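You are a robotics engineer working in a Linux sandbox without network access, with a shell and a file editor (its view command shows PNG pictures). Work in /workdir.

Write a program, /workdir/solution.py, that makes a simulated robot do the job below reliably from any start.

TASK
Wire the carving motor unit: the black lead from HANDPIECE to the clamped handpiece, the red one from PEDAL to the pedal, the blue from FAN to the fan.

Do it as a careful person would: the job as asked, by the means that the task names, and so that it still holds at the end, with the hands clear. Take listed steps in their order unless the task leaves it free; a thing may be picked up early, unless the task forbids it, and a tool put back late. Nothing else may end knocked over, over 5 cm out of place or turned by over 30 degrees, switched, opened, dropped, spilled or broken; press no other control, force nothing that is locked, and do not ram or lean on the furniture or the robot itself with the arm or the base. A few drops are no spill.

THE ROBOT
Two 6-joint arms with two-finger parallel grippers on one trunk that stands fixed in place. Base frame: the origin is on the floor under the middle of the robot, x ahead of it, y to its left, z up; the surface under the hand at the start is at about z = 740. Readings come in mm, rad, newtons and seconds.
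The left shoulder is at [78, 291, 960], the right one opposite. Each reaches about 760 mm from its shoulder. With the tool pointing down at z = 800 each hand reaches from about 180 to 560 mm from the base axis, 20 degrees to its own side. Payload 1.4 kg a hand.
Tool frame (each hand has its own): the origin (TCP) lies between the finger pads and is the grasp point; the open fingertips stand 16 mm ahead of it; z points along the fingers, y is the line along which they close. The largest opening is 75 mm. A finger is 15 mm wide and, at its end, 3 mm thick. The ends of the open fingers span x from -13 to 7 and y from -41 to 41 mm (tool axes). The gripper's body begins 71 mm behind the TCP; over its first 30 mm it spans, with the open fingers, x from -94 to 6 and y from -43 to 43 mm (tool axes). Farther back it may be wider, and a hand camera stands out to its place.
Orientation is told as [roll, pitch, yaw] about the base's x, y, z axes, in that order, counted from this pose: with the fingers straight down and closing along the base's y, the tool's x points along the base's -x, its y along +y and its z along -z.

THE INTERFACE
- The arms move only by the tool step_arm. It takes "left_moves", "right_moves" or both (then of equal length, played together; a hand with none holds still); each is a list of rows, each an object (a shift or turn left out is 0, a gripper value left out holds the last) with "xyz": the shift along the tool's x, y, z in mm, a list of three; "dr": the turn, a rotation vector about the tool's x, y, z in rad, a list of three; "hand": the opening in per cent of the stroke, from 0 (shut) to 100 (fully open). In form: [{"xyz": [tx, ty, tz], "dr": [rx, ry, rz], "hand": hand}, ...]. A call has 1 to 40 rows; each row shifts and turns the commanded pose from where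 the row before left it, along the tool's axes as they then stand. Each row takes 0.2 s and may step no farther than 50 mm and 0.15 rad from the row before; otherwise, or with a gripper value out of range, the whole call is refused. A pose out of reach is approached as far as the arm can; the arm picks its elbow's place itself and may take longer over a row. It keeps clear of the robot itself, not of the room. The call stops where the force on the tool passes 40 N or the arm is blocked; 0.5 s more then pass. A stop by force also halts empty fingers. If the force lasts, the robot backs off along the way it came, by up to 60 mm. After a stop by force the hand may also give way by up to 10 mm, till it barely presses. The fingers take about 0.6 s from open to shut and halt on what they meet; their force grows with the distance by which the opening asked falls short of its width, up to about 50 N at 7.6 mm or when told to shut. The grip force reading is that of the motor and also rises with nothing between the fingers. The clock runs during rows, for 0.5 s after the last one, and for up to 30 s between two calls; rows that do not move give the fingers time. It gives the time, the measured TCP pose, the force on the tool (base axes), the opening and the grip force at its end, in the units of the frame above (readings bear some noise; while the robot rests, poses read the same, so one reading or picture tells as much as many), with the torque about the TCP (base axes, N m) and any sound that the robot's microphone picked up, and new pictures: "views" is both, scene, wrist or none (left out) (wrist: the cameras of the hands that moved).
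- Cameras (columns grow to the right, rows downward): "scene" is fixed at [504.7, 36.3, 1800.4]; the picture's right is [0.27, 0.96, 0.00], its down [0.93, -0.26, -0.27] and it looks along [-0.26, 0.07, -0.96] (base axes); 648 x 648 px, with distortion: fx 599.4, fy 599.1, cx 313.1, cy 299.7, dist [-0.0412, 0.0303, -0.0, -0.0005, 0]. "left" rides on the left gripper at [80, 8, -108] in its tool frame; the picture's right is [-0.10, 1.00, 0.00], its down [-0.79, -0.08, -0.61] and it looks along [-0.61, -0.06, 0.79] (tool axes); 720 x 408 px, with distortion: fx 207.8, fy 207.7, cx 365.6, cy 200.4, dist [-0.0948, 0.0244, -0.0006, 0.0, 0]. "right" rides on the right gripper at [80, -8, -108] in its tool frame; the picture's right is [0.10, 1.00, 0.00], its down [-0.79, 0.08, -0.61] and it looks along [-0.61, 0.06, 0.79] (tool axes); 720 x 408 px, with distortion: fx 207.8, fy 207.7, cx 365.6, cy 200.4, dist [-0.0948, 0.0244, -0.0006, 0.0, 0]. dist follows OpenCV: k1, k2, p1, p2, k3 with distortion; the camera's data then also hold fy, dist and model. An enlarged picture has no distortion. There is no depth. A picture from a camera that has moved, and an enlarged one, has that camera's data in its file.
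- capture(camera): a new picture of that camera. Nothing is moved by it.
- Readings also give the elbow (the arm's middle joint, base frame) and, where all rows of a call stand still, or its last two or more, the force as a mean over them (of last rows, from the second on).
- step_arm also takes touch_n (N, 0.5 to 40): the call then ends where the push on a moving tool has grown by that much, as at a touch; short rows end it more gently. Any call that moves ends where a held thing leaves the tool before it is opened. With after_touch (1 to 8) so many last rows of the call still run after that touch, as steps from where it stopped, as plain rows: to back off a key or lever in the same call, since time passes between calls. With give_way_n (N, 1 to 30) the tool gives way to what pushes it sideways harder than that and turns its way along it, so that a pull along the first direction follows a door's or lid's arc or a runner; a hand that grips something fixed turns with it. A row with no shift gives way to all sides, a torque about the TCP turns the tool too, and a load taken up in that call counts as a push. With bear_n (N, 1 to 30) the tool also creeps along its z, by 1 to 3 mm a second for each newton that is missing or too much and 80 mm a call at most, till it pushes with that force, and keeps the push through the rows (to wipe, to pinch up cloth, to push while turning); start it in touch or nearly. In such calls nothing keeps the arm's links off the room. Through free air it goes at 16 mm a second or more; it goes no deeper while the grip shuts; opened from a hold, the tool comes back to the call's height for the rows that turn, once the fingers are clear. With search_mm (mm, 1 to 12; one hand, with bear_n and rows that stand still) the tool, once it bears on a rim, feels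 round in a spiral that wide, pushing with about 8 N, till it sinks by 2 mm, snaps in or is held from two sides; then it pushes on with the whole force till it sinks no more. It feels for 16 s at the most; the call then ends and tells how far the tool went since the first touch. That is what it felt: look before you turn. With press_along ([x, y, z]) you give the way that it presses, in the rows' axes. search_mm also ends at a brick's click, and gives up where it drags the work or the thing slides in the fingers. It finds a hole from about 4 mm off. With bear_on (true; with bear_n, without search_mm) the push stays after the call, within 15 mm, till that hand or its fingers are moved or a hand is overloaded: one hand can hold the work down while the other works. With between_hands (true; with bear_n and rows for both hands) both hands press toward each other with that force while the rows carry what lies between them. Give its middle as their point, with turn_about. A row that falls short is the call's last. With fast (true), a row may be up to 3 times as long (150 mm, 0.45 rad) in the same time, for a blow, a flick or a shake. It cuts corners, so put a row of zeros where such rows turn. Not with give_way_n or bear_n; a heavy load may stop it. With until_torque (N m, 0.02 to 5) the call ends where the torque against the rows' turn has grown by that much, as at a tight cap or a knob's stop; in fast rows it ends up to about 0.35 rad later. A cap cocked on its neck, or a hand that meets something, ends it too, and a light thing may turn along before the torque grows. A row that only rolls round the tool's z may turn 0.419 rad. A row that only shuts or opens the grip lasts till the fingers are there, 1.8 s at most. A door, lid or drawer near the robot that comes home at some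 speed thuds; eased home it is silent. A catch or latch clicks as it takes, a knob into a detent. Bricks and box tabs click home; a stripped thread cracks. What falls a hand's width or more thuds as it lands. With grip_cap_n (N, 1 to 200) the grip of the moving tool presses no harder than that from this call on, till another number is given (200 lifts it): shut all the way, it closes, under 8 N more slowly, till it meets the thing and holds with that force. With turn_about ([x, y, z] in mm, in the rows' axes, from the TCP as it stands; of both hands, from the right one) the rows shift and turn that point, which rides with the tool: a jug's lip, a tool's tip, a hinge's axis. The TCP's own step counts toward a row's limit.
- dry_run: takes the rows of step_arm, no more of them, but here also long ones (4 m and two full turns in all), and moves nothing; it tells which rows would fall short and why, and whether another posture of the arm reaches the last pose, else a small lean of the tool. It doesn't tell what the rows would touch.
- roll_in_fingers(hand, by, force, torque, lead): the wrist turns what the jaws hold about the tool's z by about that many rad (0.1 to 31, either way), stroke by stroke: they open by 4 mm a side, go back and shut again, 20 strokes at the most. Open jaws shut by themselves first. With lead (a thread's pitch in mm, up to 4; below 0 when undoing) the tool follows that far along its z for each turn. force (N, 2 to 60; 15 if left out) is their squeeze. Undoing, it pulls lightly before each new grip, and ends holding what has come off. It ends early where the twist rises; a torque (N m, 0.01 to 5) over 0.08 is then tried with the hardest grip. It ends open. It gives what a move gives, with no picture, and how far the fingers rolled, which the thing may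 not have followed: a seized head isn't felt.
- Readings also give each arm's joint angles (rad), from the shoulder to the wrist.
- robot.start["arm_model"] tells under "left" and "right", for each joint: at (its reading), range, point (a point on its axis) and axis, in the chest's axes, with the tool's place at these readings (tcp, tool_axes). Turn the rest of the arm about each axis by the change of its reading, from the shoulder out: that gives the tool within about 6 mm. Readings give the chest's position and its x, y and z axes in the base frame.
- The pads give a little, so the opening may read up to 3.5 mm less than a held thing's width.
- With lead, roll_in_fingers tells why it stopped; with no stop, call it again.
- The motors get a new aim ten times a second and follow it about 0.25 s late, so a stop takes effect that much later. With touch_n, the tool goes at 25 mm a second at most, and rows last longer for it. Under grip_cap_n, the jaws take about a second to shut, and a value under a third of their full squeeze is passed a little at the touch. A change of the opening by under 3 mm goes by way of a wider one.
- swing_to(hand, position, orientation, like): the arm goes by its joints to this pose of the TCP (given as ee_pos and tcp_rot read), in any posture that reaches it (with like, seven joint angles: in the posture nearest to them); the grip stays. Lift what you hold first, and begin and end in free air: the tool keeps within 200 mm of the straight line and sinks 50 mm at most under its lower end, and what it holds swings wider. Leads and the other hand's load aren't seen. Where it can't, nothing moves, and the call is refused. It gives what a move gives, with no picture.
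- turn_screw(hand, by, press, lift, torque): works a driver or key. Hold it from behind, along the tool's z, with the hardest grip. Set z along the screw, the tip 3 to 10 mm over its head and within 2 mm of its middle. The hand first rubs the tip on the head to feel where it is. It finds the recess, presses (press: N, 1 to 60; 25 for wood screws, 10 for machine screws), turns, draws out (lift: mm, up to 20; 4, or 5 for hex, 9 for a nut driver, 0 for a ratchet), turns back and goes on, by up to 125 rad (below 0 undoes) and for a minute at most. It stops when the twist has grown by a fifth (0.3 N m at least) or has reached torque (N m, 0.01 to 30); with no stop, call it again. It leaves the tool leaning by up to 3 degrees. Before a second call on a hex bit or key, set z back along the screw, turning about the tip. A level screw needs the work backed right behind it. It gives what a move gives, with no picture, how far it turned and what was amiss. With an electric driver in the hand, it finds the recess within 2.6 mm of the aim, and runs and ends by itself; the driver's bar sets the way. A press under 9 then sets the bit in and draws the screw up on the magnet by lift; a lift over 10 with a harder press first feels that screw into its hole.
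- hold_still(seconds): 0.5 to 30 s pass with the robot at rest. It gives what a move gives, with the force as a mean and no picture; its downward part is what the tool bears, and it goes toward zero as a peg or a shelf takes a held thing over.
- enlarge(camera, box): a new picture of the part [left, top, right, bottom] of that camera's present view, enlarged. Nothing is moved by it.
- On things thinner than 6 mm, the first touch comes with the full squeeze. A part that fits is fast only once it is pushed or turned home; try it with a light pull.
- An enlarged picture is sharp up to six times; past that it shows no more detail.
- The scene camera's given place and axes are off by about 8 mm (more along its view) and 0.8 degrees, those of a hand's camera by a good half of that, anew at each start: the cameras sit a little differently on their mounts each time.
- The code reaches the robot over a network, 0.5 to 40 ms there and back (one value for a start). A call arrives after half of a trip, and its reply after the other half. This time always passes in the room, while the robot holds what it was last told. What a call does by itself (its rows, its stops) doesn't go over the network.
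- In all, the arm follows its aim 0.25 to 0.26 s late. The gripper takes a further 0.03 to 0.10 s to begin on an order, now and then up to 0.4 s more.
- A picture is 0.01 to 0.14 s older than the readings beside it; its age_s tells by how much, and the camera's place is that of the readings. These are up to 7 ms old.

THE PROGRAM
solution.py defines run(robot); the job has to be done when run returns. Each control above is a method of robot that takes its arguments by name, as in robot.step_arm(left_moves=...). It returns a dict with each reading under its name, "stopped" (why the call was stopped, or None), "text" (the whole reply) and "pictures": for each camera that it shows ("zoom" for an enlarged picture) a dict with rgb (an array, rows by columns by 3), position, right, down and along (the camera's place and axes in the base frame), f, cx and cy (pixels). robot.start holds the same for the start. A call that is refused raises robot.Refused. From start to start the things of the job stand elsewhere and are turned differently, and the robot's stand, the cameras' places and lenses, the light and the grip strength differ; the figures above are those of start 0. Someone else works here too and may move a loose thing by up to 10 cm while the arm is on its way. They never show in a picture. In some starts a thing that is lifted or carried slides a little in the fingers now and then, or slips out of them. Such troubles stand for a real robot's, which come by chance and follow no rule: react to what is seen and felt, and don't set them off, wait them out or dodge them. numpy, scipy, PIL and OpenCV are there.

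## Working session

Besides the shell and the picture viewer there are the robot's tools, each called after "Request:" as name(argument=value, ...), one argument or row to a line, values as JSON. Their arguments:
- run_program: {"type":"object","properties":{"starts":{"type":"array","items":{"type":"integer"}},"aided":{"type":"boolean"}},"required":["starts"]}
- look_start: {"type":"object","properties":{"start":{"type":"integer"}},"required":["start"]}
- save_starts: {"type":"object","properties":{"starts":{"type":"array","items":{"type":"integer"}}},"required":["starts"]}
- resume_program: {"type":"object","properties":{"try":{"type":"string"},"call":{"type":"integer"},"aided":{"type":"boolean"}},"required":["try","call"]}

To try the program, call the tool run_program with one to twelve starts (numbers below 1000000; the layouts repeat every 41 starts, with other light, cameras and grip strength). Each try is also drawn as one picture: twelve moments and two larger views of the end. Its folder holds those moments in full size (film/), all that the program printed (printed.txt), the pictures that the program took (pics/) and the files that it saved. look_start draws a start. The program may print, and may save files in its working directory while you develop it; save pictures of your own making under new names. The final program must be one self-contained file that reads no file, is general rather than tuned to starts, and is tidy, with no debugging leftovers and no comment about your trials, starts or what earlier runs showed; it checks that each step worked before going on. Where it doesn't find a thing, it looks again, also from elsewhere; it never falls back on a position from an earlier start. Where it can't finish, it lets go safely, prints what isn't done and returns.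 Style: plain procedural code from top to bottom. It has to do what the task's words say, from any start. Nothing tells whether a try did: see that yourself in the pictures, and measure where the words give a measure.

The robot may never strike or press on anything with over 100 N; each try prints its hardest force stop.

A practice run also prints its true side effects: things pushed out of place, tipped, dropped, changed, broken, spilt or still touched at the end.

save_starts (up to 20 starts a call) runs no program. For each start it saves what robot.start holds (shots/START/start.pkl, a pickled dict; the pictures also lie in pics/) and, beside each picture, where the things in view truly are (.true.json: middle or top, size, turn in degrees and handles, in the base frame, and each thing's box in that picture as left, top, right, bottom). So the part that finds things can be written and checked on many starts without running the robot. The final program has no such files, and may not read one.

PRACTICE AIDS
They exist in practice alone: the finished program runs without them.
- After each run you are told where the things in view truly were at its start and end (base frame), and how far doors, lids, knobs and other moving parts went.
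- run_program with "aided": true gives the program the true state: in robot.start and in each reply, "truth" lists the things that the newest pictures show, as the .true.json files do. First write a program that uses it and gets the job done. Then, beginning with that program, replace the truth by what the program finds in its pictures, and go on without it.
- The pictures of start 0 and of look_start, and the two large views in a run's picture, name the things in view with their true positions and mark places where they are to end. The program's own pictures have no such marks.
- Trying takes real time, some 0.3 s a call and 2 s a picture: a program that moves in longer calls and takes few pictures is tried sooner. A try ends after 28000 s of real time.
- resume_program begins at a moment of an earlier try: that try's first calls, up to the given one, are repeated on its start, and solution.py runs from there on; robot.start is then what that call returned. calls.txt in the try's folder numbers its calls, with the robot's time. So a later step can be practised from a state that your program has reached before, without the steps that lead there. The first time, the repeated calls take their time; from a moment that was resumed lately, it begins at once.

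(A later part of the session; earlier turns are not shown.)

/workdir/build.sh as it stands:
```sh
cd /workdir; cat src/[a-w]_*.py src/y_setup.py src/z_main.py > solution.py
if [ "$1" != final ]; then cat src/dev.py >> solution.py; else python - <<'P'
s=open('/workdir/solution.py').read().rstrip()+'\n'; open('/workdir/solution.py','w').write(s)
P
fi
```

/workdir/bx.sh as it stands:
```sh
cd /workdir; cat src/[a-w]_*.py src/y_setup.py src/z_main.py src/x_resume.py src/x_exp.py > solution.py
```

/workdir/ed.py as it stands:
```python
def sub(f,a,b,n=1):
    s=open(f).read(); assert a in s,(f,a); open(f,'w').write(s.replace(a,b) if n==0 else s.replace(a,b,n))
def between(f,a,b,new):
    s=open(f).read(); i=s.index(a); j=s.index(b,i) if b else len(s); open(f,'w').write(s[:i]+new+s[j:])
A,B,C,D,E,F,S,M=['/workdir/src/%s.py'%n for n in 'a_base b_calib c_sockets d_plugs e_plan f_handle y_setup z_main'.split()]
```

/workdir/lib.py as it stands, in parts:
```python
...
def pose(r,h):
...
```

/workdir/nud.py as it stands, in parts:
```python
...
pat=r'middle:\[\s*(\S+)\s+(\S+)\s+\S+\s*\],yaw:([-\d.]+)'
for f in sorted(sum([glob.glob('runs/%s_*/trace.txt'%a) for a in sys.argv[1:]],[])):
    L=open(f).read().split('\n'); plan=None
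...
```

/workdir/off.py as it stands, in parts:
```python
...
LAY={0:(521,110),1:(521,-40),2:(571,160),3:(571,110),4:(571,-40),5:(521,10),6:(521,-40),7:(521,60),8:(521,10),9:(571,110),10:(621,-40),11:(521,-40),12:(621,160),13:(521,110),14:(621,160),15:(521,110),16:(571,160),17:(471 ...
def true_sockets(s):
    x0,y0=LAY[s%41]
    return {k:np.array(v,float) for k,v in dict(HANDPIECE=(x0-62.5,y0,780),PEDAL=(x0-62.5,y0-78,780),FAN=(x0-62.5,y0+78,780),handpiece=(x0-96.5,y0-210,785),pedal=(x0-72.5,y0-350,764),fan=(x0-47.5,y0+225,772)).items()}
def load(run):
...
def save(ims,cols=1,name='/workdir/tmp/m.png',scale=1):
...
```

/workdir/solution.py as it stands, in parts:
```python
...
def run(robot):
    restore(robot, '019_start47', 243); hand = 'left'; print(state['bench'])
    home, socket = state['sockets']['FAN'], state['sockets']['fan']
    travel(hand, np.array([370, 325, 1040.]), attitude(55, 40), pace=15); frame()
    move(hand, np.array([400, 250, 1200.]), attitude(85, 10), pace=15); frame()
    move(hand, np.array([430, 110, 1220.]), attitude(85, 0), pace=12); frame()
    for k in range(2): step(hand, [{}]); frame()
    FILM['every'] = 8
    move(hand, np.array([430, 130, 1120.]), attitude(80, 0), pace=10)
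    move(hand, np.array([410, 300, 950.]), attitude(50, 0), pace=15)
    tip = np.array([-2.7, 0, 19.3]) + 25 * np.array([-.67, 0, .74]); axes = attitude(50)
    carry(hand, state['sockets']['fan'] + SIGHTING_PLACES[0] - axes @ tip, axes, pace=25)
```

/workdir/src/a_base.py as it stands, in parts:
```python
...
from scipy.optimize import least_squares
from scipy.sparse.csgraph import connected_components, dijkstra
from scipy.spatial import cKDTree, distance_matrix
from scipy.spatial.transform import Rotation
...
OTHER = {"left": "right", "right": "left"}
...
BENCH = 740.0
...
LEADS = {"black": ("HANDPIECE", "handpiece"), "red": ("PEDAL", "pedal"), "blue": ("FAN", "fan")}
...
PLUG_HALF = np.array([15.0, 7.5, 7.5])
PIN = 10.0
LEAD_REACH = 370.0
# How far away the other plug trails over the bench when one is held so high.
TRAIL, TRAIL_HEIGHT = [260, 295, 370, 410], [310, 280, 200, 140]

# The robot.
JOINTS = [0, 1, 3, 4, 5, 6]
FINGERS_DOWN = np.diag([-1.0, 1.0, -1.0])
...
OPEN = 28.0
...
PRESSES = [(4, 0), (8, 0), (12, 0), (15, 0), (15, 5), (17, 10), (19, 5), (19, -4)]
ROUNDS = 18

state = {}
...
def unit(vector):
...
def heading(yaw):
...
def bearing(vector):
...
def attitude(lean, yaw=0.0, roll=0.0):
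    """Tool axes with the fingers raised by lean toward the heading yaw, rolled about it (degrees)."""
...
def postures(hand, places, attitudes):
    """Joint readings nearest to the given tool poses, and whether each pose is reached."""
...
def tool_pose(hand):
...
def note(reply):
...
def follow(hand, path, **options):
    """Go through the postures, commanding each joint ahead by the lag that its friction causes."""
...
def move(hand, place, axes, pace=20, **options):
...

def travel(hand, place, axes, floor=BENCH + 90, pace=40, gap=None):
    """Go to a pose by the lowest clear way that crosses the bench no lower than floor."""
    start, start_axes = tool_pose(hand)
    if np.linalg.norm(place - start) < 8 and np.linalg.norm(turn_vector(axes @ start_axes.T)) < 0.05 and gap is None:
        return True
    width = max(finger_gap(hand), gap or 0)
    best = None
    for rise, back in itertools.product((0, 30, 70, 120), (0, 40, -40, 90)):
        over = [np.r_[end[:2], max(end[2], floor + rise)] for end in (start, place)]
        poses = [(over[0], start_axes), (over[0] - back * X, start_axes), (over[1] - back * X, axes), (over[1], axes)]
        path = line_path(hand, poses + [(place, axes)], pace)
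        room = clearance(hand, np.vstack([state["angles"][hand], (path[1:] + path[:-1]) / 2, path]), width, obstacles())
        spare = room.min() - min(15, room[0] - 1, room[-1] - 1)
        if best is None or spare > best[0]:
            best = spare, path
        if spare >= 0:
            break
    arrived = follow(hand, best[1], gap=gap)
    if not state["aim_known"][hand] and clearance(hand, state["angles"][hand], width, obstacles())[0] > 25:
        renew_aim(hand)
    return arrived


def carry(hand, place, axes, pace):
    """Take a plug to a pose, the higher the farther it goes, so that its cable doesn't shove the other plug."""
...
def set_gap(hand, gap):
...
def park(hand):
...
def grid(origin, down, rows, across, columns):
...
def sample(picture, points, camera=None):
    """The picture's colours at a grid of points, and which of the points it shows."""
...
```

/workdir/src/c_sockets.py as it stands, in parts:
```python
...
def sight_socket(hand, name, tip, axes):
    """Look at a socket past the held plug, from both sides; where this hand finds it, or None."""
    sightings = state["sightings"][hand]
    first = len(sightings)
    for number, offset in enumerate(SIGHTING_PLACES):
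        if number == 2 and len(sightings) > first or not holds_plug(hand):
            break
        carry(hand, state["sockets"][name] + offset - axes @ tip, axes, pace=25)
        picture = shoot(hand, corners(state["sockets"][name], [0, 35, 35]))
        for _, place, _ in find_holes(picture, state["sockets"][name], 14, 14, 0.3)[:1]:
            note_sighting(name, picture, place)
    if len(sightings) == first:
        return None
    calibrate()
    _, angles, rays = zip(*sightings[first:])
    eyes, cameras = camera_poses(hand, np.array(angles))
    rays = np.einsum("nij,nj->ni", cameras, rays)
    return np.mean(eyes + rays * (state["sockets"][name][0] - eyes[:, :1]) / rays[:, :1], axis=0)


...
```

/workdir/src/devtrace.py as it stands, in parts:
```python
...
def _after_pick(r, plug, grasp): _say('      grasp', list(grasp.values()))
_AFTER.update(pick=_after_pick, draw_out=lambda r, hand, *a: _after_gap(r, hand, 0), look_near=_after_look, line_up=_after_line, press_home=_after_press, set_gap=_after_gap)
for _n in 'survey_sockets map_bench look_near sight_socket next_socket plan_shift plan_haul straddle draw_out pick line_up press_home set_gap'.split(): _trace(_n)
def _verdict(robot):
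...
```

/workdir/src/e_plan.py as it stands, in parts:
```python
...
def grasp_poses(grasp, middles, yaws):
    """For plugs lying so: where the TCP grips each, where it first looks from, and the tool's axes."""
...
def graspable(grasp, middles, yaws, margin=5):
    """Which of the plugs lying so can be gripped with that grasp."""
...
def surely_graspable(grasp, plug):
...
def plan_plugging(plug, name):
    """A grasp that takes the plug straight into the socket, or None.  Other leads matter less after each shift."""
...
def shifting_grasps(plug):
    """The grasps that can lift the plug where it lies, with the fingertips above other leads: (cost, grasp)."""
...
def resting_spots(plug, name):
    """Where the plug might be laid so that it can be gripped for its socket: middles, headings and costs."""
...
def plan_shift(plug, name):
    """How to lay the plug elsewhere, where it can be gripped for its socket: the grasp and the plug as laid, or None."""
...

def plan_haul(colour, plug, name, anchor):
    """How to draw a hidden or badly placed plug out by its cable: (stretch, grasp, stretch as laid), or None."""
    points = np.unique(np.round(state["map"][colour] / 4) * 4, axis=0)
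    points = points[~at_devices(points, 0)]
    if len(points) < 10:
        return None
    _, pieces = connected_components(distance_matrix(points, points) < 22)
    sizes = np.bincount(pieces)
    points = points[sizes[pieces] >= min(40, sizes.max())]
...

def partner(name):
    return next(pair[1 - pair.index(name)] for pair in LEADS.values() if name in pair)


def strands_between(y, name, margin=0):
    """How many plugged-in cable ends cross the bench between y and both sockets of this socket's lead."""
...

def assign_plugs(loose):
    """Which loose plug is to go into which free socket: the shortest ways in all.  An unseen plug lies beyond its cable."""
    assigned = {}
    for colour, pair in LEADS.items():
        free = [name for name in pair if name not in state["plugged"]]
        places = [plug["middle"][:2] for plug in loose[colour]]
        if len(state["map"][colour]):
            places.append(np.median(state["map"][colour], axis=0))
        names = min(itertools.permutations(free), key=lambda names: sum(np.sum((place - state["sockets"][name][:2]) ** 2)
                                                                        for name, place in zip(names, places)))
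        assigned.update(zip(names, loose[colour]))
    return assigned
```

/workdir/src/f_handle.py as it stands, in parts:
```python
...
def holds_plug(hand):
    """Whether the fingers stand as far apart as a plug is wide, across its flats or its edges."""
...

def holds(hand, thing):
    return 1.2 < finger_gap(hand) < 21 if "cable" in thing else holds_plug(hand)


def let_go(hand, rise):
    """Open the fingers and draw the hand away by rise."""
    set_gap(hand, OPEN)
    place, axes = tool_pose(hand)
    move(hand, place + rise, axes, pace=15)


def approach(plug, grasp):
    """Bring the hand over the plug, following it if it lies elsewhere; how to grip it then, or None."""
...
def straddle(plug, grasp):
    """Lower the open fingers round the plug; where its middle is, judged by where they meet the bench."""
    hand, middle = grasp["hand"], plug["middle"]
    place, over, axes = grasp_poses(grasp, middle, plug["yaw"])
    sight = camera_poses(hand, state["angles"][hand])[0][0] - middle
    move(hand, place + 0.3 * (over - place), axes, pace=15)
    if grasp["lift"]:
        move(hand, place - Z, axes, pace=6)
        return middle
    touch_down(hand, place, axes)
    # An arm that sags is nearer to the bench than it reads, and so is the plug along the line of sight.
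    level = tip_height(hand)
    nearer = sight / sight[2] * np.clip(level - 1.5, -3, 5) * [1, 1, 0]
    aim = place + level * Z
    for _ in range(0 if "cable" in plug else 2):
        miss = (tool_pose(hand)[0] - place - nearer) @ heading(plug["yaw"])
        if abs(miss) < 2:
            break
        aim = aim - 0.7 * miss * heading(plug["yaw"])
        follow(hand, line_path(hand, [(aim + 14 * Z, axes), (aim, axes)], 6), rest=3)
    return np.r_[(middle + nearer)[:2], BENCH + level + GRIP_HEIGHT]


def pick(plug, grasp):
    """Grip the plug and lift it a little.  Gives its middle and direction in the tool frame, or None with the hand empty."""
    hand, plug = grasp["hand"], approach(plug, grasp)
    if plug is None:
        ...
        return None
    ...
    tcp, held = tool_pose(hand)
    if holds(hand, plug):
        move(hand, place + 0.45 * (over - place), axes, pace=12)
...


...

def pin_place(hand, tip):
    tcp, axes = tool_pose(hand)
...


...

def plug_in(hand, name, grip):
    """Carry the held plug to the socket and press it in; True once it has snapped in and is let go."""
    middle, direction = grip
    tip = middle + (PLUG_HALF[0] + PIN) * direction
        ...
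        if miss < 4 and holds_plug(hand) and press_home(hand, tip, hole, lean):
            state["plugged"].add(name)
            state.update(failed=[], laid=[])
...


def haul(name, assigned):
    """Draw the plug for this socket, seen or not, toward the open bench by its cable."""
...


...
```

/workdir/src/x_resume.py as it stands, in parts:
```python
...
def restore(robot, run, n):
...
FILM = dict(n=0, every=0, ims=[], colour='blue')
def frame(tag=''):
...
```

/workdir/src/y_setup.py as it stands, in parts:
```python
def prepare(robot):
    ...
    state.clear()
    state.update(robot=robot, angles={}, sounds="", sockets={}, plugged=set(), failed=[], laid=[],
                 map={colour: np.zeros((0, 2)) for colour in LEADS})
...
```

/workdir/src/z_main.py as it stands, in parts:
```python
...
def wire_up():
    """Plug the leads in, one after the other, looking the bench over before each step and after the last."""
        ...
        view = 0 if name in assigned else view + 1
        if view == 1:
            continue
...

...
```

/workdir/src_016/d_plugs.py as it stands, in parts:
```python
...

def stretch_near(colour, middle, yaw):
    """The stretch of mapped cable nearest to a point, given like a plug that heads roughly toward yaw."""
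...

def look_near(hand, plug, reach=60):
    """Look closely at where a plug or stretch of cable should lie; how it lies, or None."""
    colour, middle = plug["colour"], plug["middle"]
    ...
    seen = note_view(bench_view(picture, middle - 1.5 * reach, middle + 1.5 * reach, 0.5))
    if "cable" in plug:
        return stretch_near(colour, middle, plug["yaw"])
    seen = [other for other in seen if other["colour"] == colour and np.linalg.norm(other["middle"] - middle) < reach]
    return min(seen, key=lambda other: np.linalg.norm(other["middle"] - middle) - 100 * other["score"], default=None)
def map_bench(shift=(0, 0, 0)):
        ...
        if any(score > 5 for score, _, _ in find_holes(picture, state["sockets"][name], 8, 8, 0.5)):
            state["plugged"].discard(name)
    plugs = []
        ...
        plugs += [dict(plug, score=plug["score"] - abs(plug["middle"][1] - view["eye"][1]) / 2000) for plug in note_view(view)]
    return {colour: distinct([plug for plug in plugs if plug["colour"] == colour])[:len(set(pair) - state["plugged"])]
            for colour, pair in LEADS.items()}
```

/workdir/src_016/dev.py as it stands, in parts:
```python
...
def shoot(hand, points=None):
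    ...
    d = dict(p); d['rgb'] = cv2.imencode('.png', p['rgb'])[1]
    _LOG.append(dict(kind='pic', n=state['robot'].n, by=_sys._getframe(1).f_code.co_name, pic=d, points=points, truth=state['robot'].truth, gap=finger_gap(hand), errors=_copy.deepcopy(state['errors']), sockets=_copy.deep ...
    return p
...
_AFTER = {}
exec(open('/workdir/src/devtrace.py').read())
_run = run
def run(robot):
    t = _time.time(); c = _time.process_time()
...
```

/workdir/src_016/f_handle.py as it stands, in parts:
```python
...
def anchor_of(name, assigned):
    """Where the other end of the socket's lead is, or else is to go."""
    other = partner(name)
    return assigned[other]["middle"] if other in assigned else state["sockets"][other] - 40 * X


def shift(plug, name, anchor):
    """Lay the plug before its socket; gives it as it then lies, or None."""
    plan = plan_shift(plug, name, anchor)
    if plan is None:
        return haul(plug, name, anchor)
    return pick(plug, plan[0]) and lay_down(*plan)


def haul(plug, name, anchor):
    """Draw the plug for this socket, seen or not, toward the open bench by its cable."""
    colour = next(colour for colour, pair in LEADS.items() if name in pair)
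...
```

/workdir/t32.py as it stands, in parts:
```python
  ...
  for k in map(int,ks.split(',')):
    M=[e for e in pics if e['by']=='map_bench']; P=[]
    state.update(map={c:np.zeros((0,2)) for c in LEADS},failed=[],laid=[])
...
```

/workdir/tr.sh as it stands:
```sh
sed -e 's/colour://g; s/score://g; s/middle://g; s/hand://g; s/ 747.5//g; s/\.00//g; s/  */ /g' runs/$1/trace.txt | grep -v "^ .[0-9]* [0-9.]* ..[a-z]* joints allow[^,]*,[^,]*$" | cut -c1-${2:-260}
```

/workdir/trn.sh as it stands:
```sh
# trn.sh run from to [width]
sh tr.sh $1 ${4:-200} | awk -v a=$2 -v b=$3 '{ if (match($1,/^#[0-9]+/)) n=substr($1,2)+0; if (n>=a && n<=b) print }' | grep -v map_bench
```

View /workdir/tmp/m.png

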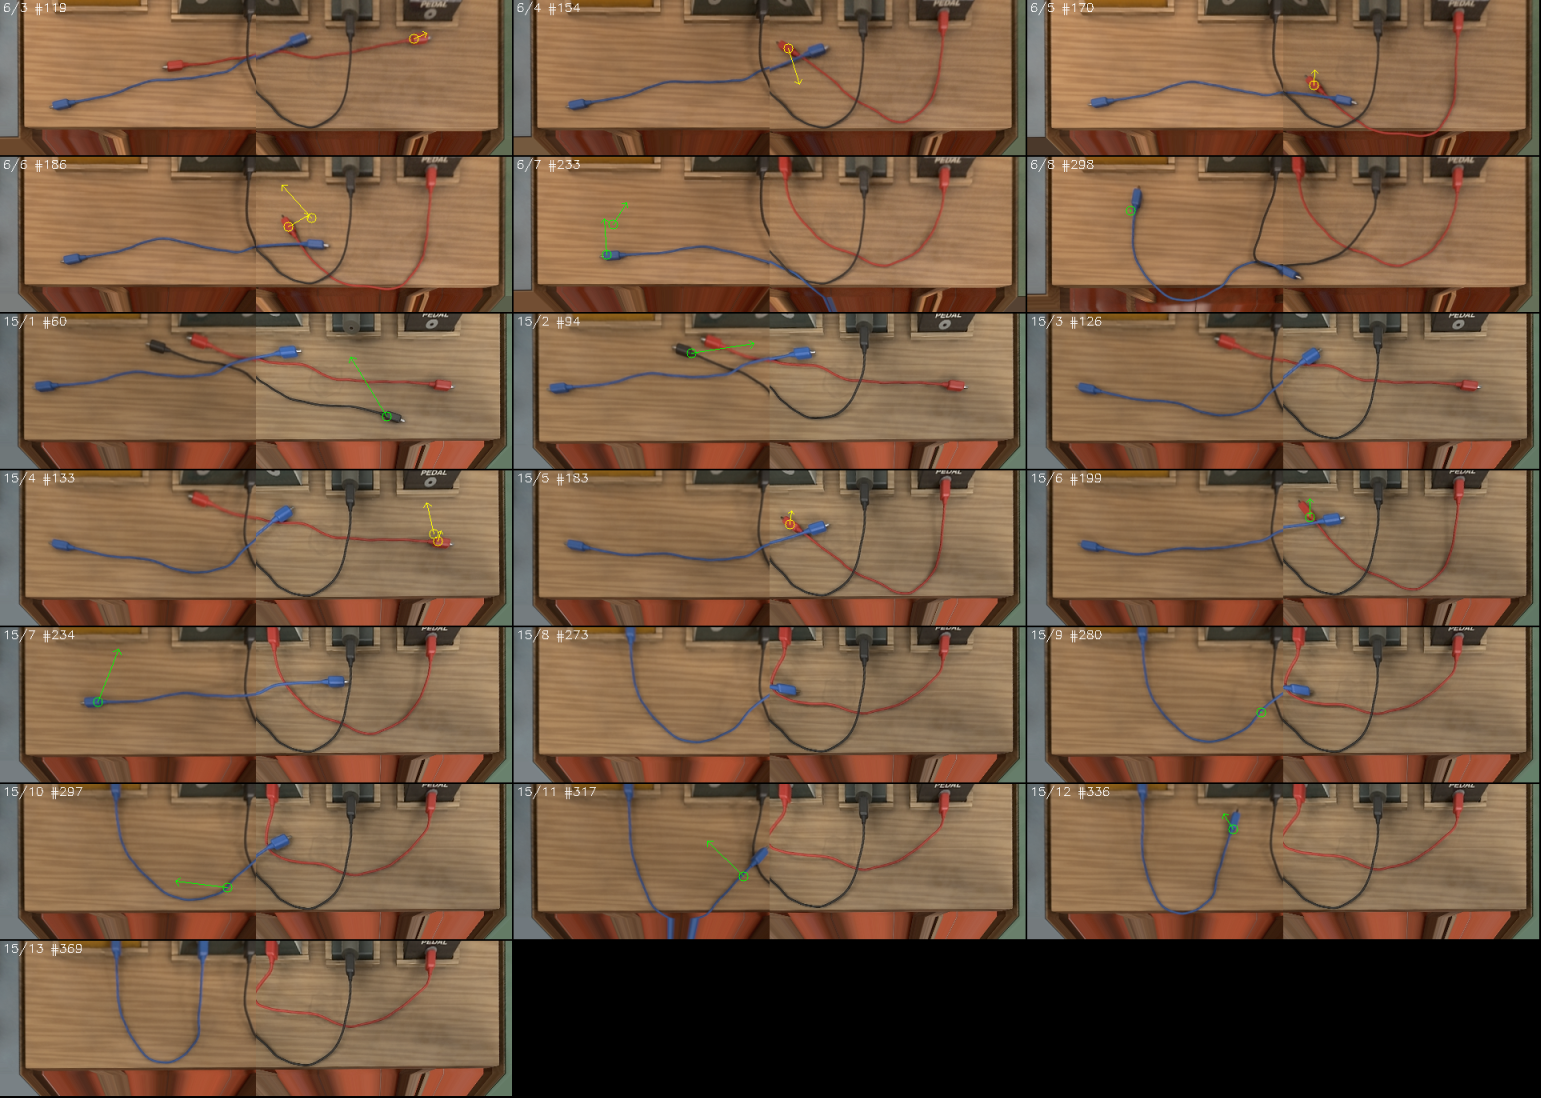

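```bash
cd /workdir && cat > t34.py <<'E'
exec(open('off.py').read())
import re,os
ims=[];seen=set()
for r in sorted(glob.glob('runs/01[6-9]_*')):
    s=int(r.split('start')[1])%41
    if s in seen: continue
    seen.add(s); d,pics=load(r[5:])
    M=[e for e in pics if e['by']=='map_bench']
    h=state['sockets']['HANDPIECE']; o=np.r_[h[0]+25,h[1]+450,747.5]; cell=2.5
    g=grid(o,-X,np.arange(0,260,cell),-Y,np.arange(0,960,cell))
    l,r_=sorted(M[2:4],key=lambda e:e['pic']['hand']); state['errors']=l['errors']
    a_,b_=sample(l['pic'],g)[0],sample(r_['pic'],g)[0]; w=g.shape[1]//2
    im=np.ascontiguousarray((255*(np.hstack([a_[:,:w],b_[:,w:]])/230).clip(0,1)**.8).astype(np.uint8))
    cv2.putText(im,'%d %s'%(s,LAY[s]),(3,14),0,.5,(255,255,255),1); ims.append((s,im))
save([i for s,i in sorted(ims,key=lambda t:t[0])],4)
E
python t34.py; grep -h -o "[a-z ]*\(left the\|leaves\|slip\|slid\)[a-z ]*" runs/01[6-9]*/trace.txt | sort | uniq -c; grep -c thud runs/01[7-9]*/trace.txt | tr '\n' ' ' | sed 's|runs/||g; s|/trace.txt||g'
```

```text
017_start0:0 017_start1:0 017_start10:0 017_start14:0 017_start17:0 017_start19:0 017_start4:0 017_start8:0 018_start12:0 018_start2:0 018_start3:0 018_start5:0 018_start58:0 018_start6:1 018_start60:0 018_start7:0 019_start11:0 019_start13:0 019_start15:0 019_start16:0 019_start18:0 019_start46:0 019_start47:1 019_start9:0 
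```

View /workdir/tmp/m.png

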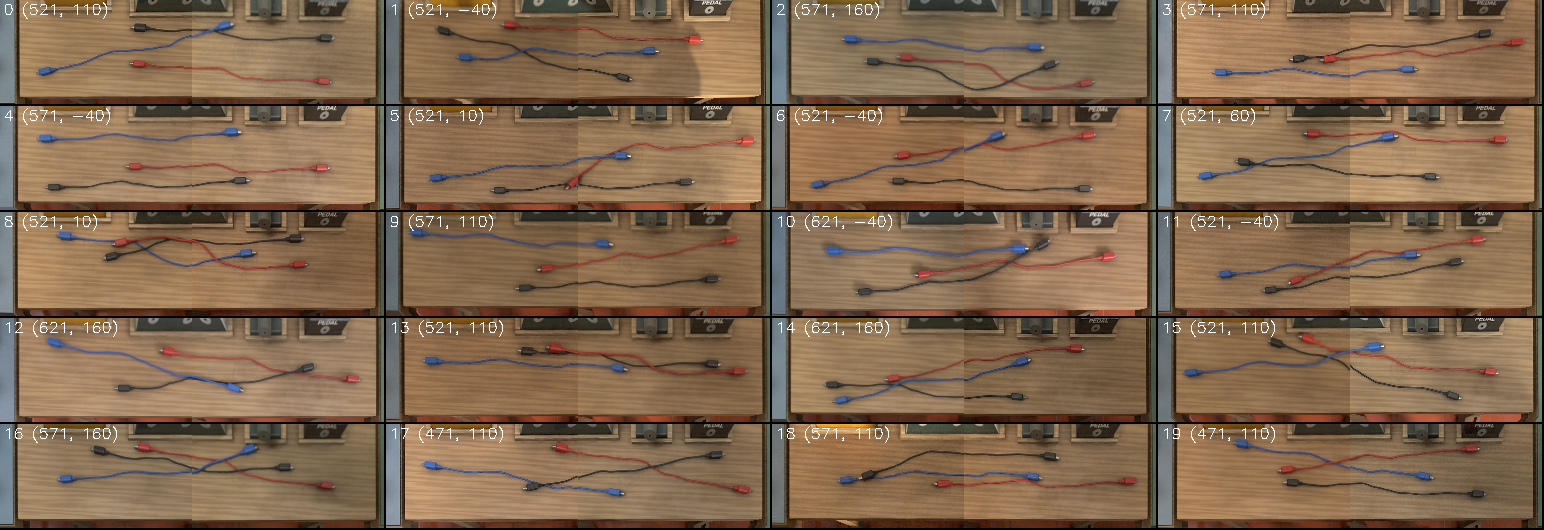

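```bash
cd /workdir && cat runs/018_start6/printed.txt; sh trn.sh 018_start6 250 330 200 | grep -v "true\|pose"; python - <<'E'
import pickle
for run,a,b in (('018_start6',254,262),('019_start47',243,247),('019_start15',243,250)):
    d=pickle.load(open('/workdir/runs/%s/log.pkl'%run,'rb'))
    for e in d['log']:
        if e['kind']=='call' and a<=e['n']<=b and e['name']=='step_arm': r=e['reply']; print(run,e['n'],e['stack'][2:5],r['left_ee_pos'],r['left_contact_force'],r['left_finger_gap'],r.get('heard'))
E
```

```text
t=701 maps 12 presses [1, 1, 1, 1, 1, 6]
real 1018 s, cpu 41 s, pics 90
#251 t=426 straddle() -> [365.4 235.3 746.2]
#252 t=428 set_gap(left) -> 14.20
#253 t=430 pick() -> ([-0.8 0. 17.1], [-0.6 -0. 0.8])
 grasp ['left', 48, 15, 0, 0, 0]
#255 t=438 draw_out(left, fan) -> None
#259 t=443 sight_socket(left, fan) -> [476.3 187.2 772.4]
#263 t=456 line_up(left) -> 5.43
#269 t=470 line_up(left) -> 6.70
#275 t=484 line_up(left) -> 5.91
#281 t=498 line_up(left) -> 6.60
#287 t=511 line_up(left) -> 7.95
#292 t=518 set_gap(left) -> 27.60
#294 t=521 look_near(left) -> {blue,0.88,[412.3 203.3],yaw:-9}
#298 t=526 next_socket() -> fan
#301 t=531 look_near(left) -> {blue,0.90,[409.6 205.5],yaw:-10.50}
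#305 t=542 straddle() -> [401.6 207.1 752.5]
#307 t=544 set_gap(left) -> 1.60
#308 t=545 set_gap(left) -> 27.50
#309 t=547 pick() -> None
 grasp ['left', 44, 18, 0, 0, 0]
#313 t=552 next_socket() -> fan
#313 t=552 plan_shift(fan) -> ({left,lean:45,ahead:6.50,roll:0,flip:0,lift:4}, {blue,0.79,[432.2 219.6],yaw:-7.50})
#316 t=558 look_near(left) -> {blue,0.92,[439.6 194. ],yaw:-24}
#318 t=563 straddle() -> [439.6 194. ]
#319 t=564 set_gap(left) -> 13.80
#320 t=566 pick() -> ([ 2.6 0. 12.7], [-0.7 -0. 0.7])
 grasp ['left', 45, 6.5, 0, 0, 4.0]
#323 t=571 set_gap(left) -> 27.80
#325 t=573 look_near(left) -> {blue,0.93,[433.7 217.6],yaw:-9}
#327 t=575 look_near(left) -> {blue,0.91,[431.2 215.6],yaw:-10.50}
#329 t=580 straddle() -> [433. 215.2 746.3]
#330 t=581 set_gap(left) -> 14.20
018_start6 254 ['travel', 'follow', 'command'] [363.8, 318.7, 1042.9] [-0.5, -0.5, -3.3] 14.0 None
018_start6 255 ['travel', 'follow', 'command'] [407.6, 185.7, 1031.1] [-3.0, 1.6, -2.8] 14.0 None
018_start6 256 ['travel', 'follow', 'command'] [420.5, 226.8, 798.4] [-0.9, -1.3, 2.2] 14.0 None
018_start6 258 ['travel', 'follow', 'command'] [434.8, 166.6, 809.6] [-2.5, 2.8, 0.9] 14.0 None
018_start6 260 ['line_up', 'follow', 'command'] [443.8, 198.8, 773.8] [-3.4, 0.7, 3.1] 14.0 None
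018_start6 261 ['line_up', 'follow', 'command'] [441.7, 192.1, 774.7] [-1.6, 0.6, 1.8] 14.0 None
018_start6 262 ['line_up', 'follow', 'command'] [440.9, 191.3, 776.0] [-2.4, 1.0, 1.6] 14.0 None
019_start47 243 ['move', 'follow', 'command'] [358.8, 241.0, 786.0] [-0.6, -0.1, -3.0] 14.2 None
019_start47 244 ['travel', 'follow', 'command'] [373.8, 312.9, 1039.7] [-0.5, -3.7, -5.2] 14.2 None
019_start47 245 ['travel', 'follow', 'command'] [406.9, 188.1, 1037.3] [-1.8, 1.1, -0.8] 14.2 None
019_start47 246 ['travel', 'follow', 'command'] [410.8, 216.8, 807.5] [-0.6, -1.4, 2.2] 14.2 thud
019_start15 243 ['straddle', 'follow', 'command'] [349.3, 374.6, 757.6] [-0.2, -1.9, 2.2] 28.0 None
019_start15 244 ['g', 'pick', 'g'] [349.6, 374.8, 757.5] [-0.2, -1.7, 3.0] 14.1 None
019_start15 245 ['move', 'follow', 'command'] [348.0, 373.1, 791.9] [-0.3, 0.3, -2.3] 14.1 None
019_start15 246 ['travel', 'follow', 'command'] [377.8, 464.2, 1042.3] [-4.2, -3.3, -3.5] 14.1 None
019_start15 247 ['travel', 'follow', 'command'] [404.6, 336.3, 1050.9] [-1.3, -0.2, -0.6] 14.1 None
019_start15 248 ['travel', 'follow', 'command'] [412.1, 365.0, 814.6] [0.6, -1.2, 2.6] 14.1 None
019_start15 250 ['travel', 'follow', 'command'] [414.3, 309.2, 819.0] [1.7, 1.4, -2.5] 14.1 None
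```

```bash
cd /workdir && ls shots/6 shots/6/pics; python - <<'E'
exec(open('/workdir/off.py').read())
save([cv2.imread(glob.glob('/workdir/shots/%d/pics/*scene.png'%s)[0])[...,::-1] for s in (0,1,2,6,8,10,12,15,17,19)],5,scale=.5)
E
```

```text
shots/6:
pics
start.pkl

shots/6/pics:
000_left.json
000_left.png
000_left.true.json
000_right.json
000_right.png
000_right.true.json
000_scene.json
000_scene.png
000_scene.true.json
```

View /workdir/tmp/m.png

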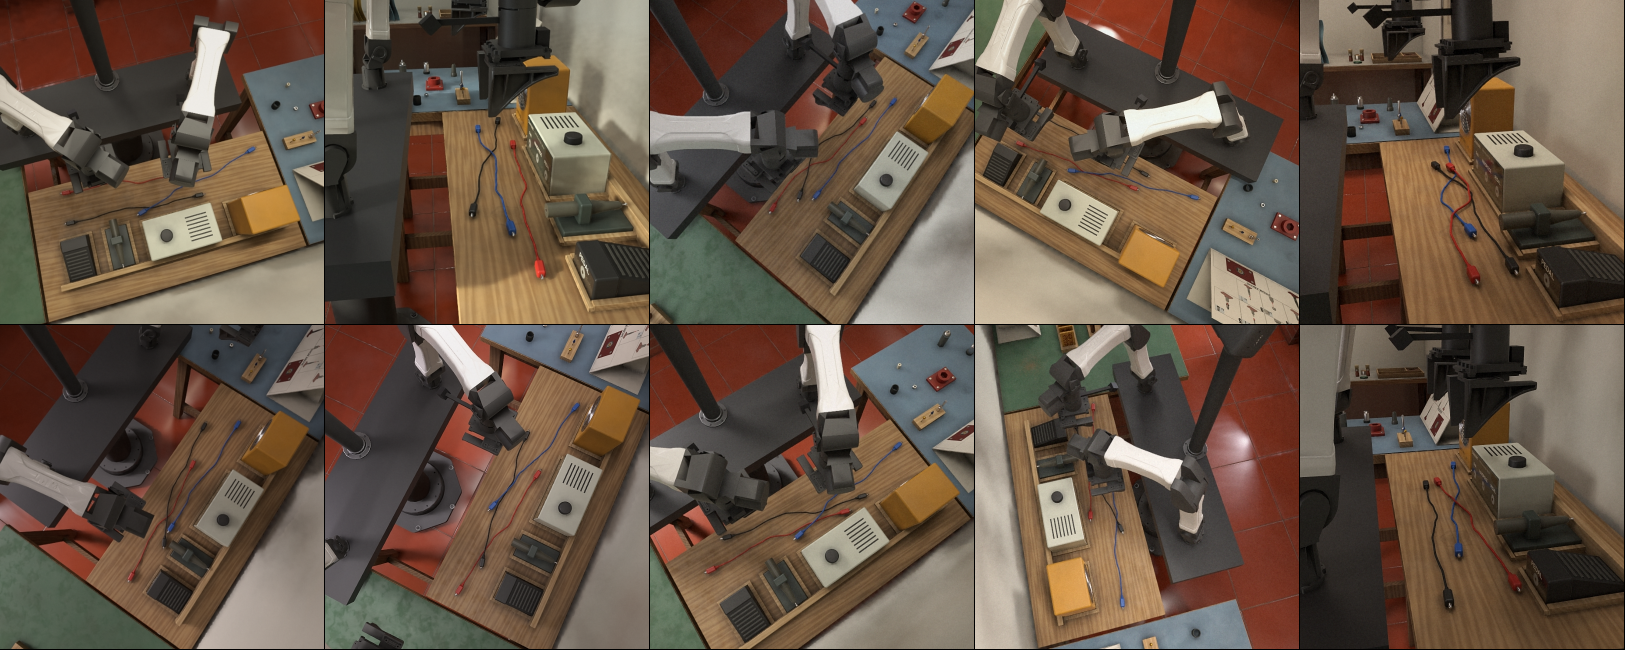

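```bash
cd /workdir && cp -r src src_019 && cat > e1.py <<'E'
exec(open('ed.py').read())
# ---- no more hauling by the cable
between(E,'def plan_haul','def partner','')
between(D,'def stretch_near','def look_near','')
sub(D,'''    """Look closely at where a plug or stretch of cable should lie; how it lies, or None."""''','''    """Look closely at where a plug should lie; how it lies, or None."""''')
sub(D,'''    if "cable" in plug:
        return stretch_near(colour, middle, plug["yaw"])
''','')
between(F,'def holds(hand, thing)','def let_go','')
sub(F,'holds(hand, plug)','holds_plug(hand)',0)
sub(F,'range(0 if "cable" in plug else 2)','range(2)')
sub(A,'from scipy.sparse.csgraph import connected_components, dijkstra\n','')
sub(A,'cKDTree, distance_matrix','cKDTree')
between(A,'# How far away the other plug trails','\n# The robot.','LEAD_HANG = 475.0\n')
sub(A,'def travel(hand, place, axes, floor=BENCH + 90, pace=40, gap=None):','def travel(hand, place, axes, floor=BENCH + 90, pace=40, gap=None, **options):')
sub(A,'follow(hand, best[1], gap=gap)','follow(hand, best[1], gap=gap, **options)')
sub(S,'plugged=set()','plugged={}')
sub(D,'state["plugged"].discard(name)','state["plugged"].pop(name, None)')
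sub(D,'len(set(pair) - state["plugged"])','len(pair - state["plugged"].keys())')
between(F,'def pick(','def pin_place','''def seize(hand, middle, yaw, place, axes):
    """Shut the fingers on a plug and go to a pose.  Gives its middle and direction in the tool frame, or None."""
    set_gap(hand, 0)
    tcp, held = tool_pose(hand)
    if holds_plug(hand):
        move(hand, place, axes, pace=12)
        if holds_plug(hand):
            return (middle - tcp) @ held * [1, 0, 1], unit(heading(yaw) @ held * [1, 0, 1])
    return None


def pick(plug, grasp):
    """Grip the plug and lift it a little; how it sits in the hand, or None with the hand empty."""
    hand, plug, grip = grasp["hand"], approach(plug, grasp), None
    if plug:
        place, over, axes = grasp_poses(grasp, plug["middle"], plug["yaw"])
        grip = seize(hand, straddle(plug, grasp), plug["yaw"], place + 0.45 * (over - place), axes)
        if not grip:
            let_go(hand, over - tool_pose(hand)[0])
    if not grip:
        state["failed"].append(grasp)
    return grip


def unplug(name):
    """Pull a plug out again, gripping it as it was put in: the grasp and how it sits in the hand, or None."""
    grasp, middle = state["plugged"].pop(name)
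    hand = grasp["hand"]
    place, over, axes = grasp_poses(grasp, middle, 0)
    park(OTHER[hand])
    travel(hand, over, axes, gap=OPEN)
    move(hand, place, axes, pace=8)
    grip = seize(hand, middle, 0, place - 50 * X, axes)
    if grip and pin_place(hand, grip[0])[0] < middle[0] - 2 * PIN:
        return grasp, grip
    state["plugged"][name] = grasp, middle
    let_go(hand, over - tool_pose(hand)[0])
    return None


def lay_down(grasp, plug):
    """Lay the held plug as plug tells; how it then lies, or None."""
    hand = grasp["hand"]
    place, over, axes = grasp_poses(dict(grasp, roll=0), plug["middle"], plug["yaw"])
    carry(hand, place + 0.4 * (over - place), axes, pace=15)
    move(hand, place, axes, pace=10)
    let_go(hand, over - place)
    state["laid"].append(plug)
    seen = look_near(hand, plug)
    return seen if seen and heading(seen["yaw"]) @ heading(plug["yaw"]) > 0 else None


def hoist(hand, name, lean):
    """Lift the whole lead clear by the plug held for this socket, and set its other plug down before its own socket."""
    socket, home, (low, high) = state["sockets"][name], state["sockets"][partner(name)], state["bench"]
    side = np.sign(socket[1] - home[1])

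    def aloft(x, y, height):
        place = np.array([x, y, BENCH + LEAD_HANG + height])
        return place, attitude(85, bearing(place - state["model"][hand]["point"][0]) / 2)

    far = np.clip(socket[1] + side * 150, low[1] + 40, high[1] - 40)
    tops = [aloft(home[0] - 70, y, 85) for y in np.linspace(far, home[1], 8)]
    top = next((top for top in tops if postures(hand, *top)[1][0]), tops[-1])
    travel(hand, *top, pace=20, touch_n=SNAG)
    travel(hand, *aloft(home[0] - 35, home[1] + side * 45, 40), pace=10)
    note(state["robot"].hold_still(seconds=8))
    move(hand, *aloft(home[0] - 35, home[1] + side * 55, -95), pace=8)
    travel(hand, np.array([socket[0] - 70, home[1] + side * 235, BENCH + 210]), attitude(lean), pace=15)


''')
sub(A,'ROUNDS = 18','SNAG = 18.0\nROUNDS = 18')
between(F,'def plug_in(','    middle, direction = grip','''def plug_in(name, grasp, grip):
    """Carry the held plug to the socket and press it in; True once it has snapped in and is let go."""
''')
sub(F,'    middle, direction = grip','    hand, (middle, direction) = grasp["hand"], grip')
sub(F,'state["plugged"].add(name)','state["plugged"][name] = grasp, pin_place(hand, tip) - (PLUG_HALF[0] + PIN) * X')
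between(F,'def haul(',None,'''def take(name, plug, lay_first=False):
    """Grip a plug for its socket, laying it elsewhere first if need be: the grasp and how it sits in the hand, or None."""
    grasp = None if lay_first else plan_plugging(plug, name)
    if grasp is None:
        plan = plan_shift(plug, name)
        plug = plan and pick(plug, plan[0]) and lay_down(*plan)
        grasp = plug and plan_plugging(plug, name)
    grip = grasp and pick(plug, grasp)
    return grip and (grasp, grip)


def connect(name, grasp, grip, hoist_first):
    """Put the held plug into the socket, or else back on the bench."""
    if hoist_first:
        hoist(grasp["hand"], name, grasp["lean"])
    if plug_in(name, grasp, grip):
        return
    state["failed"].append(grasp)
    colour = next(colour for colour, pair in LEADS.items() if name in pair)
    below = {"colour": colour, "middle": np.r_[state["sockets"][name][:2] - [70, 0], BENCH + PLUG_HALF[2]], "yaw": 0}
    middles, yaws, costs = resting_spots(below, name)
    spot = np.argmin(costs + 1000 * ~graspable(grasp, middles, yaws, 8))
    lay_down(grasp, dict(below, middle=middles[spot], yaw=yaws[spot]))


''')
sub(E,'def assign_plugs','''def is_lost(name, assigned):
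    """Whether the plug for this socket is out of sight, or lies where no hand can grip it."""
    return name not in assigned or not any(surely_graspable(grasp, assigned[name]) for _, grasp in shifting_grasps(assigned[name]))


def is_trapped(name, assigned):
    """Whether the socket is free and its plug is lost, or lies beyond a lead that is plugged in."""
    return name not in state["plugged"] and (is_lost(name, assigned) or strands_between(assigned[name]["middle"][1], name, 30) > 0)


def assign_plugs''')
between(M,'        if view == 1:','def run(','''        other = partner(name)
        if view == 1:
            continue
        if tries[name] % 5 and not is_lost(name, assigned):
            held = take(name, assigned[name], lay_first=tries[name] % 5 == 3)
            if held:
                connect(name, *held, hoist_first=is_trapped(other, assigned))
        else:
            held = unplug(other) if other in state["plugged"] else other in assigned and take(other, assigned[other])
            if held:
                connect(other, *held, hoist_first=True)


''')
sub('/workdir/src/devtrace.py',' plan_haul straddle draw_out',' straddle hoist unplug')
sub('/workdir/src/devtrace.py','draw_out=lambda','hoist=lambda')
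sub('/workdir/src/dev.py',"plugged=set(state['plugged'])","plugged=dict(state['plugged'])")
E
python e1.py && cat > src/x_exp.py <<'E'
def run(robot):
    restore(robot, '019_start47', 243); hand = 'left'
    state['plugged'] = dict.fromkeys(state['plugged'])
    grasp = dict(hand='left', lean=48, ahead=15, roll=0, flip=0, lift=0); grip = np.array([-2.7, 0, 19.3]), np.array([-.669, 0, .743])
    FILM['every'] = 40
    hoist(hand, 'fan', 48); FILM['every'] = 0
    print(plug_in('fan', grasp, grip), state['plugged']['fan']); frame()
    held = unplug('fan'); print(held and held[1][0] * 10, state['reply']['left_contact_force']); frame()
    FILM['every'] = 40
    hoist(hand, 'fan', 48); FILM['every'] = 0
    print(plug_in('fan', *held), state['reply']['time']); frame()
E
sh bx.sh
```

```text
(no output)
```

Request:
resume_program(
  try="019_start47",
  call=243,
  aided=true,
)

```text
start 47: the program ran to its end; ended at 535 s after 65 calls; force stops 0; side effects: none; picture: runs/023_start47/film.png
truly, at the start (base frame, mm): red lead middle [390.0, -148.0, 743.0]; red plug middle [363.0, 81.0, 747.0], turned 113.0 degrees; red plug middle [417.0, -376.0, 747.0], turned 129.0 degrees; blue lead middle [345.0, 69.0, 743.0]; blue plug middle [290.0, 292.0, 747.0], turned 70.0 degrees; blue plug middle [413.0, -150.0, 748.0], turned -69.0 degrees; black lead middle [291.0, -137.0, 743.0]; black plug middle [298.0, 92.0, 747.0], turned 91.0 degrees; black plug middle [283.0, -367.0, 747.0], turned 35.0 degrees; clamped handpiece middle [505.0, -250.0, 772.0], turned -90.0 degrees; carving motor unit middle [522.0, -40.0, 800.0], turned -90.0 degrees; speed pedal middle [517.0, -390.0, 765.0], turned -90.0 degrees; dust fan middle [529.0, 220.0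, 837.0], turned -90.0 degrees
truly, at the end (base frame, mm): red lead middle [355.0, -221.0, 764.0]; red plug middle [443.0, -117.0, 780.0], turned -104.0 degrees; red plug middle [433.0, -389.0, 763.0], turned 156.0 degrees; blue lead middle [330.0, 199.0, 759.0]; blue plug middle [457.0, 185.0, 771.0], turned 8.0 degrees; blue plug middle [389.0, 93.0, 747.0], turned -15.0 degrees; black lead middle [316.0, -144.0, 765.0]; black plug middle [444.0, -40.0, 780.0], turned -141.0 degrees; black plug middle [410.0, -249.0, 785.0], turned -27.0 degrees; dust fan middle [528.0, 220.0, 837.0], turned -90.0 degrees; carving motor unit middle [521.0, -40.0, 800.0], turned -90.0 degrees; gold ball burr middle [325.0, 445.0, 770.0], turned -90.0 degrees; speed pedal middle [518.0, -390.0, 765.0], turned -90.0 degrees; blue taper burr middle [325.0, 485.0, 771.0], turned -90.0 degrees; burr block middle [325.0, 485.0, 750.0], turned -90.0 degrees; collet spindle middle [325.0, 525.0, 789.0], turned -90.0 degrees
0 [ 394.  325. 1295.] [array([ 413.,  322., 1295.]), array([396., 308., 847.])] snapthudsnap
1 [ 427.   86. 1249.] [array([ 445.,   79., 1247.]), array([390.,  91., 800.])] snapthudsnap
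2 [ 425.   97. 1122.] [array([ 442.,   90., 1121.]), array([371.,  84., 751.])] snapthudsnap
3 [405. 276. 951.] [array([420., 272., 941.]), array([368.,  80., 747.])] snapthudsnap
True ({'hand': 'left', 'lean': 48, 'ahead': 15, 'roll': 0, 'flip': 0, 'lift': 0}, array([459., 188., 772.]))
4  [array([458., 185., 771.]), array([369.,  78., 747.])] thudsnapsnap
[-56.  -0. 183.] [2.8, -1.4, -2.9]
5  [array([412., 185., 771.]), array([369.,  78., 747.])] dsnapsnappop
6 [ 396.  324. 1293.] [array([ 413.,  320., 1294.]), array([376., 336., 850.])] dsnapsnappop
7 [ 426.   84. 1251.] [array([ 444.,   78., 1250.]), array([402.,  78., 806.])] dsnapsnappop
8 [ 427.   95. 1124.] [array([ 444.,   87., 1124.]), array([381.,  83., 754.])] dsnapsnappop
9 [405. 275. 950.] [array([422., 271., 940.]), array([389.,  93., 747.])] dsnapsnappop
True 534.9
10  [array([457., 185., 771.]), array([389.,  93., 747.])] psnappopsnap
```

View /workdir/runs/023_start47/strip.png

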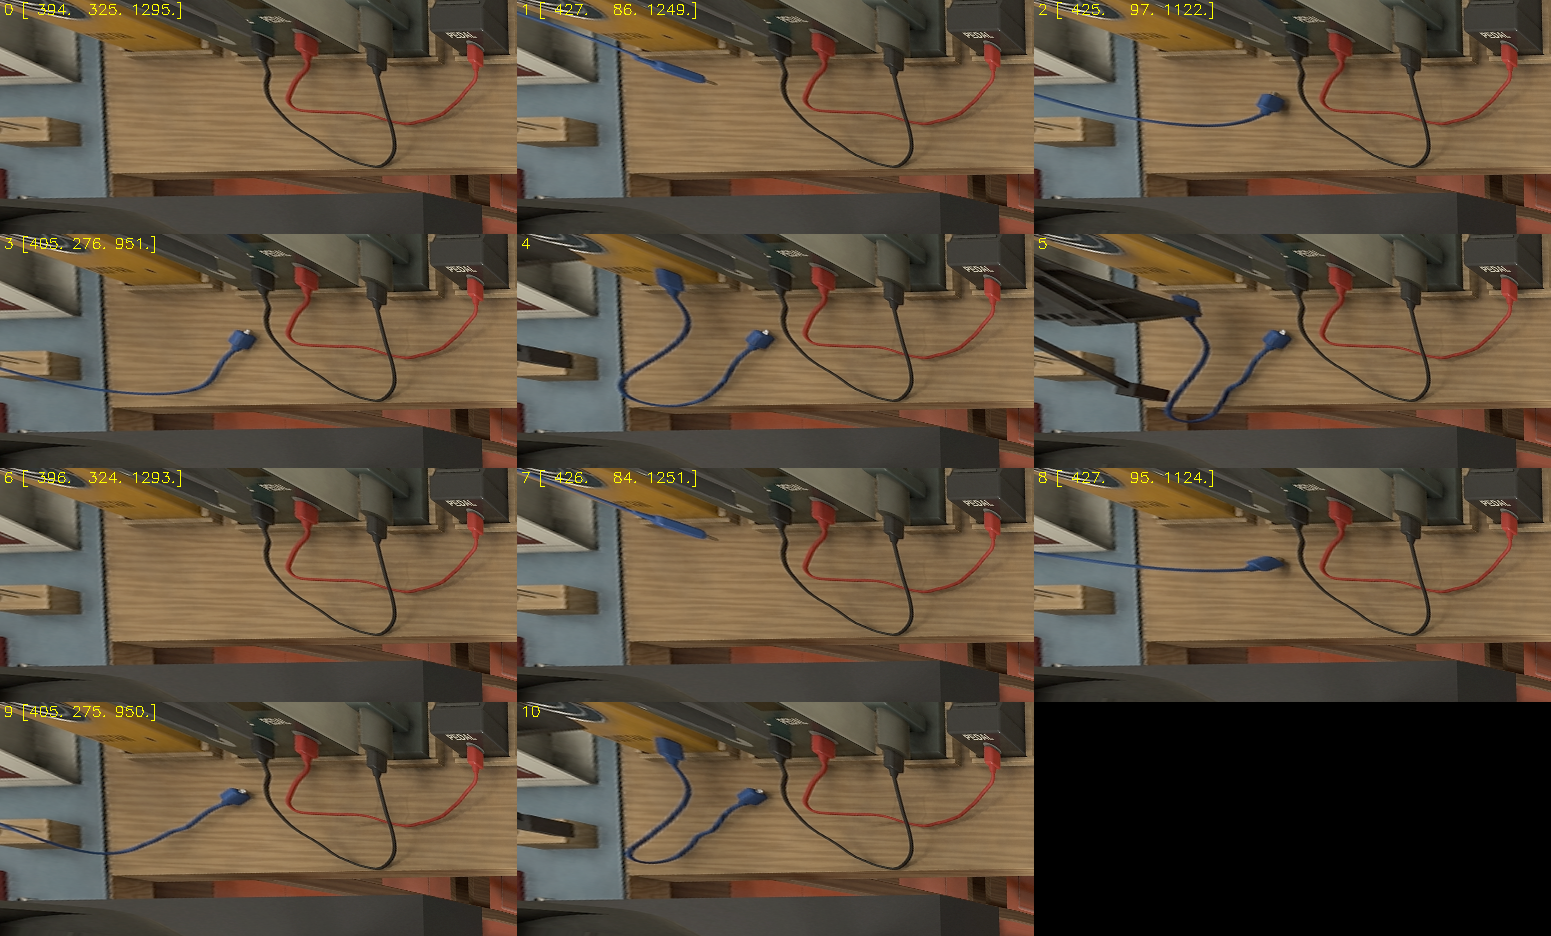

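```bash
cd /workdir && sed -i 's/aloft(home\[0\] - 35,/aloft(home[0] - 17,/' src/f_handle.py && cat > src/x_exp.py <<'E'
def run(robot):
    restore(robot, '019_start47', 269)
    state['plugged'] = dict.fromkeys(state['plugged'])
    state['plugged']['fan'] = dict(hand='left', lean=48, ahead=15, roll=0, flip=0, lift=0), np.array([459., 188, 772])
    for n in ('hoist', 'unplug', 'plug_in', 'take'):
        def g(*a, f=globals()[n], n=n, **k):
            r = f(*a, **k); frame(n); return r
        globals()[n] = g
    wire_up(); print(list(state['plugged']))
E
sh bx.sh
```

```text
(no output)
```

Request:
resume_program(
  try="019_start47",
  call=269,
  aided=true,
)

```text
start 47: the program ran to its end; ended at 579 s after 90 calls; force stops 0; side effects: none; picture: runs/024_start47/film.png
truly, at the start (base frame, mm): red lead middle [390.0, -148.0, 743.0]; red plug middle [363.0, 81.0, 747.0], turned 113.0 degrees; red plug middle [417.0, -376.0, 747.0], turned 129.0 degrees; blue lead middle [345.0, 69.0, 743.0]; blue plug middle [290.0, 292.0, 747.0], turned 70.0 degrees; blue plug middle [413.0, -150.0, 748.0], turned -69.0 degrees; black lead middle [291.0, -137.0, 743.0]; black plug middle [298.0, 92.0, 747.0], turned 91.0 degrees; black plug middle [283.0, -367.0, 747.0], turned 35.0 degrees; clamped handpiece middle [505.0, -250.0, 772.0], turned -90.0 degrees; carving motor unit middle [522.0, -40.0, 800.0], turned -90.0 degrees; speed pedal middle [517.0, -390.0, 765.0], turned -90.0 degrees; dust fan middle [529.0, 220.0, 837.0], turned -90.0 degrees
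truly, at the end (base frame, mm): red lead middle [348.0, -228.0, 756.0]; red plug middle [443.0, -117.0, 780.0], turned -63.0 degrees; red plug middle [433.0, -389.0, 763.0], turned 150.0 degrees; blue lead middle [333.0, 118.0, 764.0]; blue plug middle [458.0, 185.0, 771.0], turned -5.0 degrees; blue plug middle [443.0, 38.0, 780.0], turned 14.0 degrees; black lead middle [315.0, -144.0, 762.0]; black plug middle [443.0, -40.0, 780.0], turned -18.0 degrees; black plug middle [410.0, -249.0, 785.0], turned -156.0 degrees; dust fan middle [529.0, 220.0, 837.0], turned -90.0 degrees; clamped handpiece middle [505.0, -250.0, 772.0], turned -90.0 degrees; speed pedal middle [518.0, -390.0, 765.0], turned -90.0 degrees; carving motor unit middle [521.0, -40.0, 800.0], turned -90.0 degrees; gold ball burr middle [325.0, 445.0, 770.0], turned -90.0 degrees; blue taper burr middle [325.0, 485.0, 771.0], turned -90.0 degrees; ribbed lock ring middle [170.0, 450.0, 755.0], turned -90.0 degrees
0 unplug [array([408., 186., 771.]), array([229., 189., 448.])] pthudsnappop
1 hoist [array([421., 272., 944.]), array([384.,  93., 747.])] pthudsnappop
2 plug_in [array([458., 185., 771.]), array([385.,  92., 747.])] dsnappopsnap
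3 take [array([458., 185., 771.]), array([400., 106., 779.])] dsnappopsnap
4 plug_in [array([458., 185., 771.]), array([443.,  38., 780.])] ppopsnapsnap
['HANDPIECE', 'PEDAL', 'handpiece', 'pedal', 'fan', 'FAN']
```

```bash
cd /workdir && sed -i 's/^ROUNDS = 18/ROUNDS = 24/' src/a_base.py && sh build.sh && python -c "import ast;ast.parse(open('solution.py').read())"
```

```text
(no output)
```

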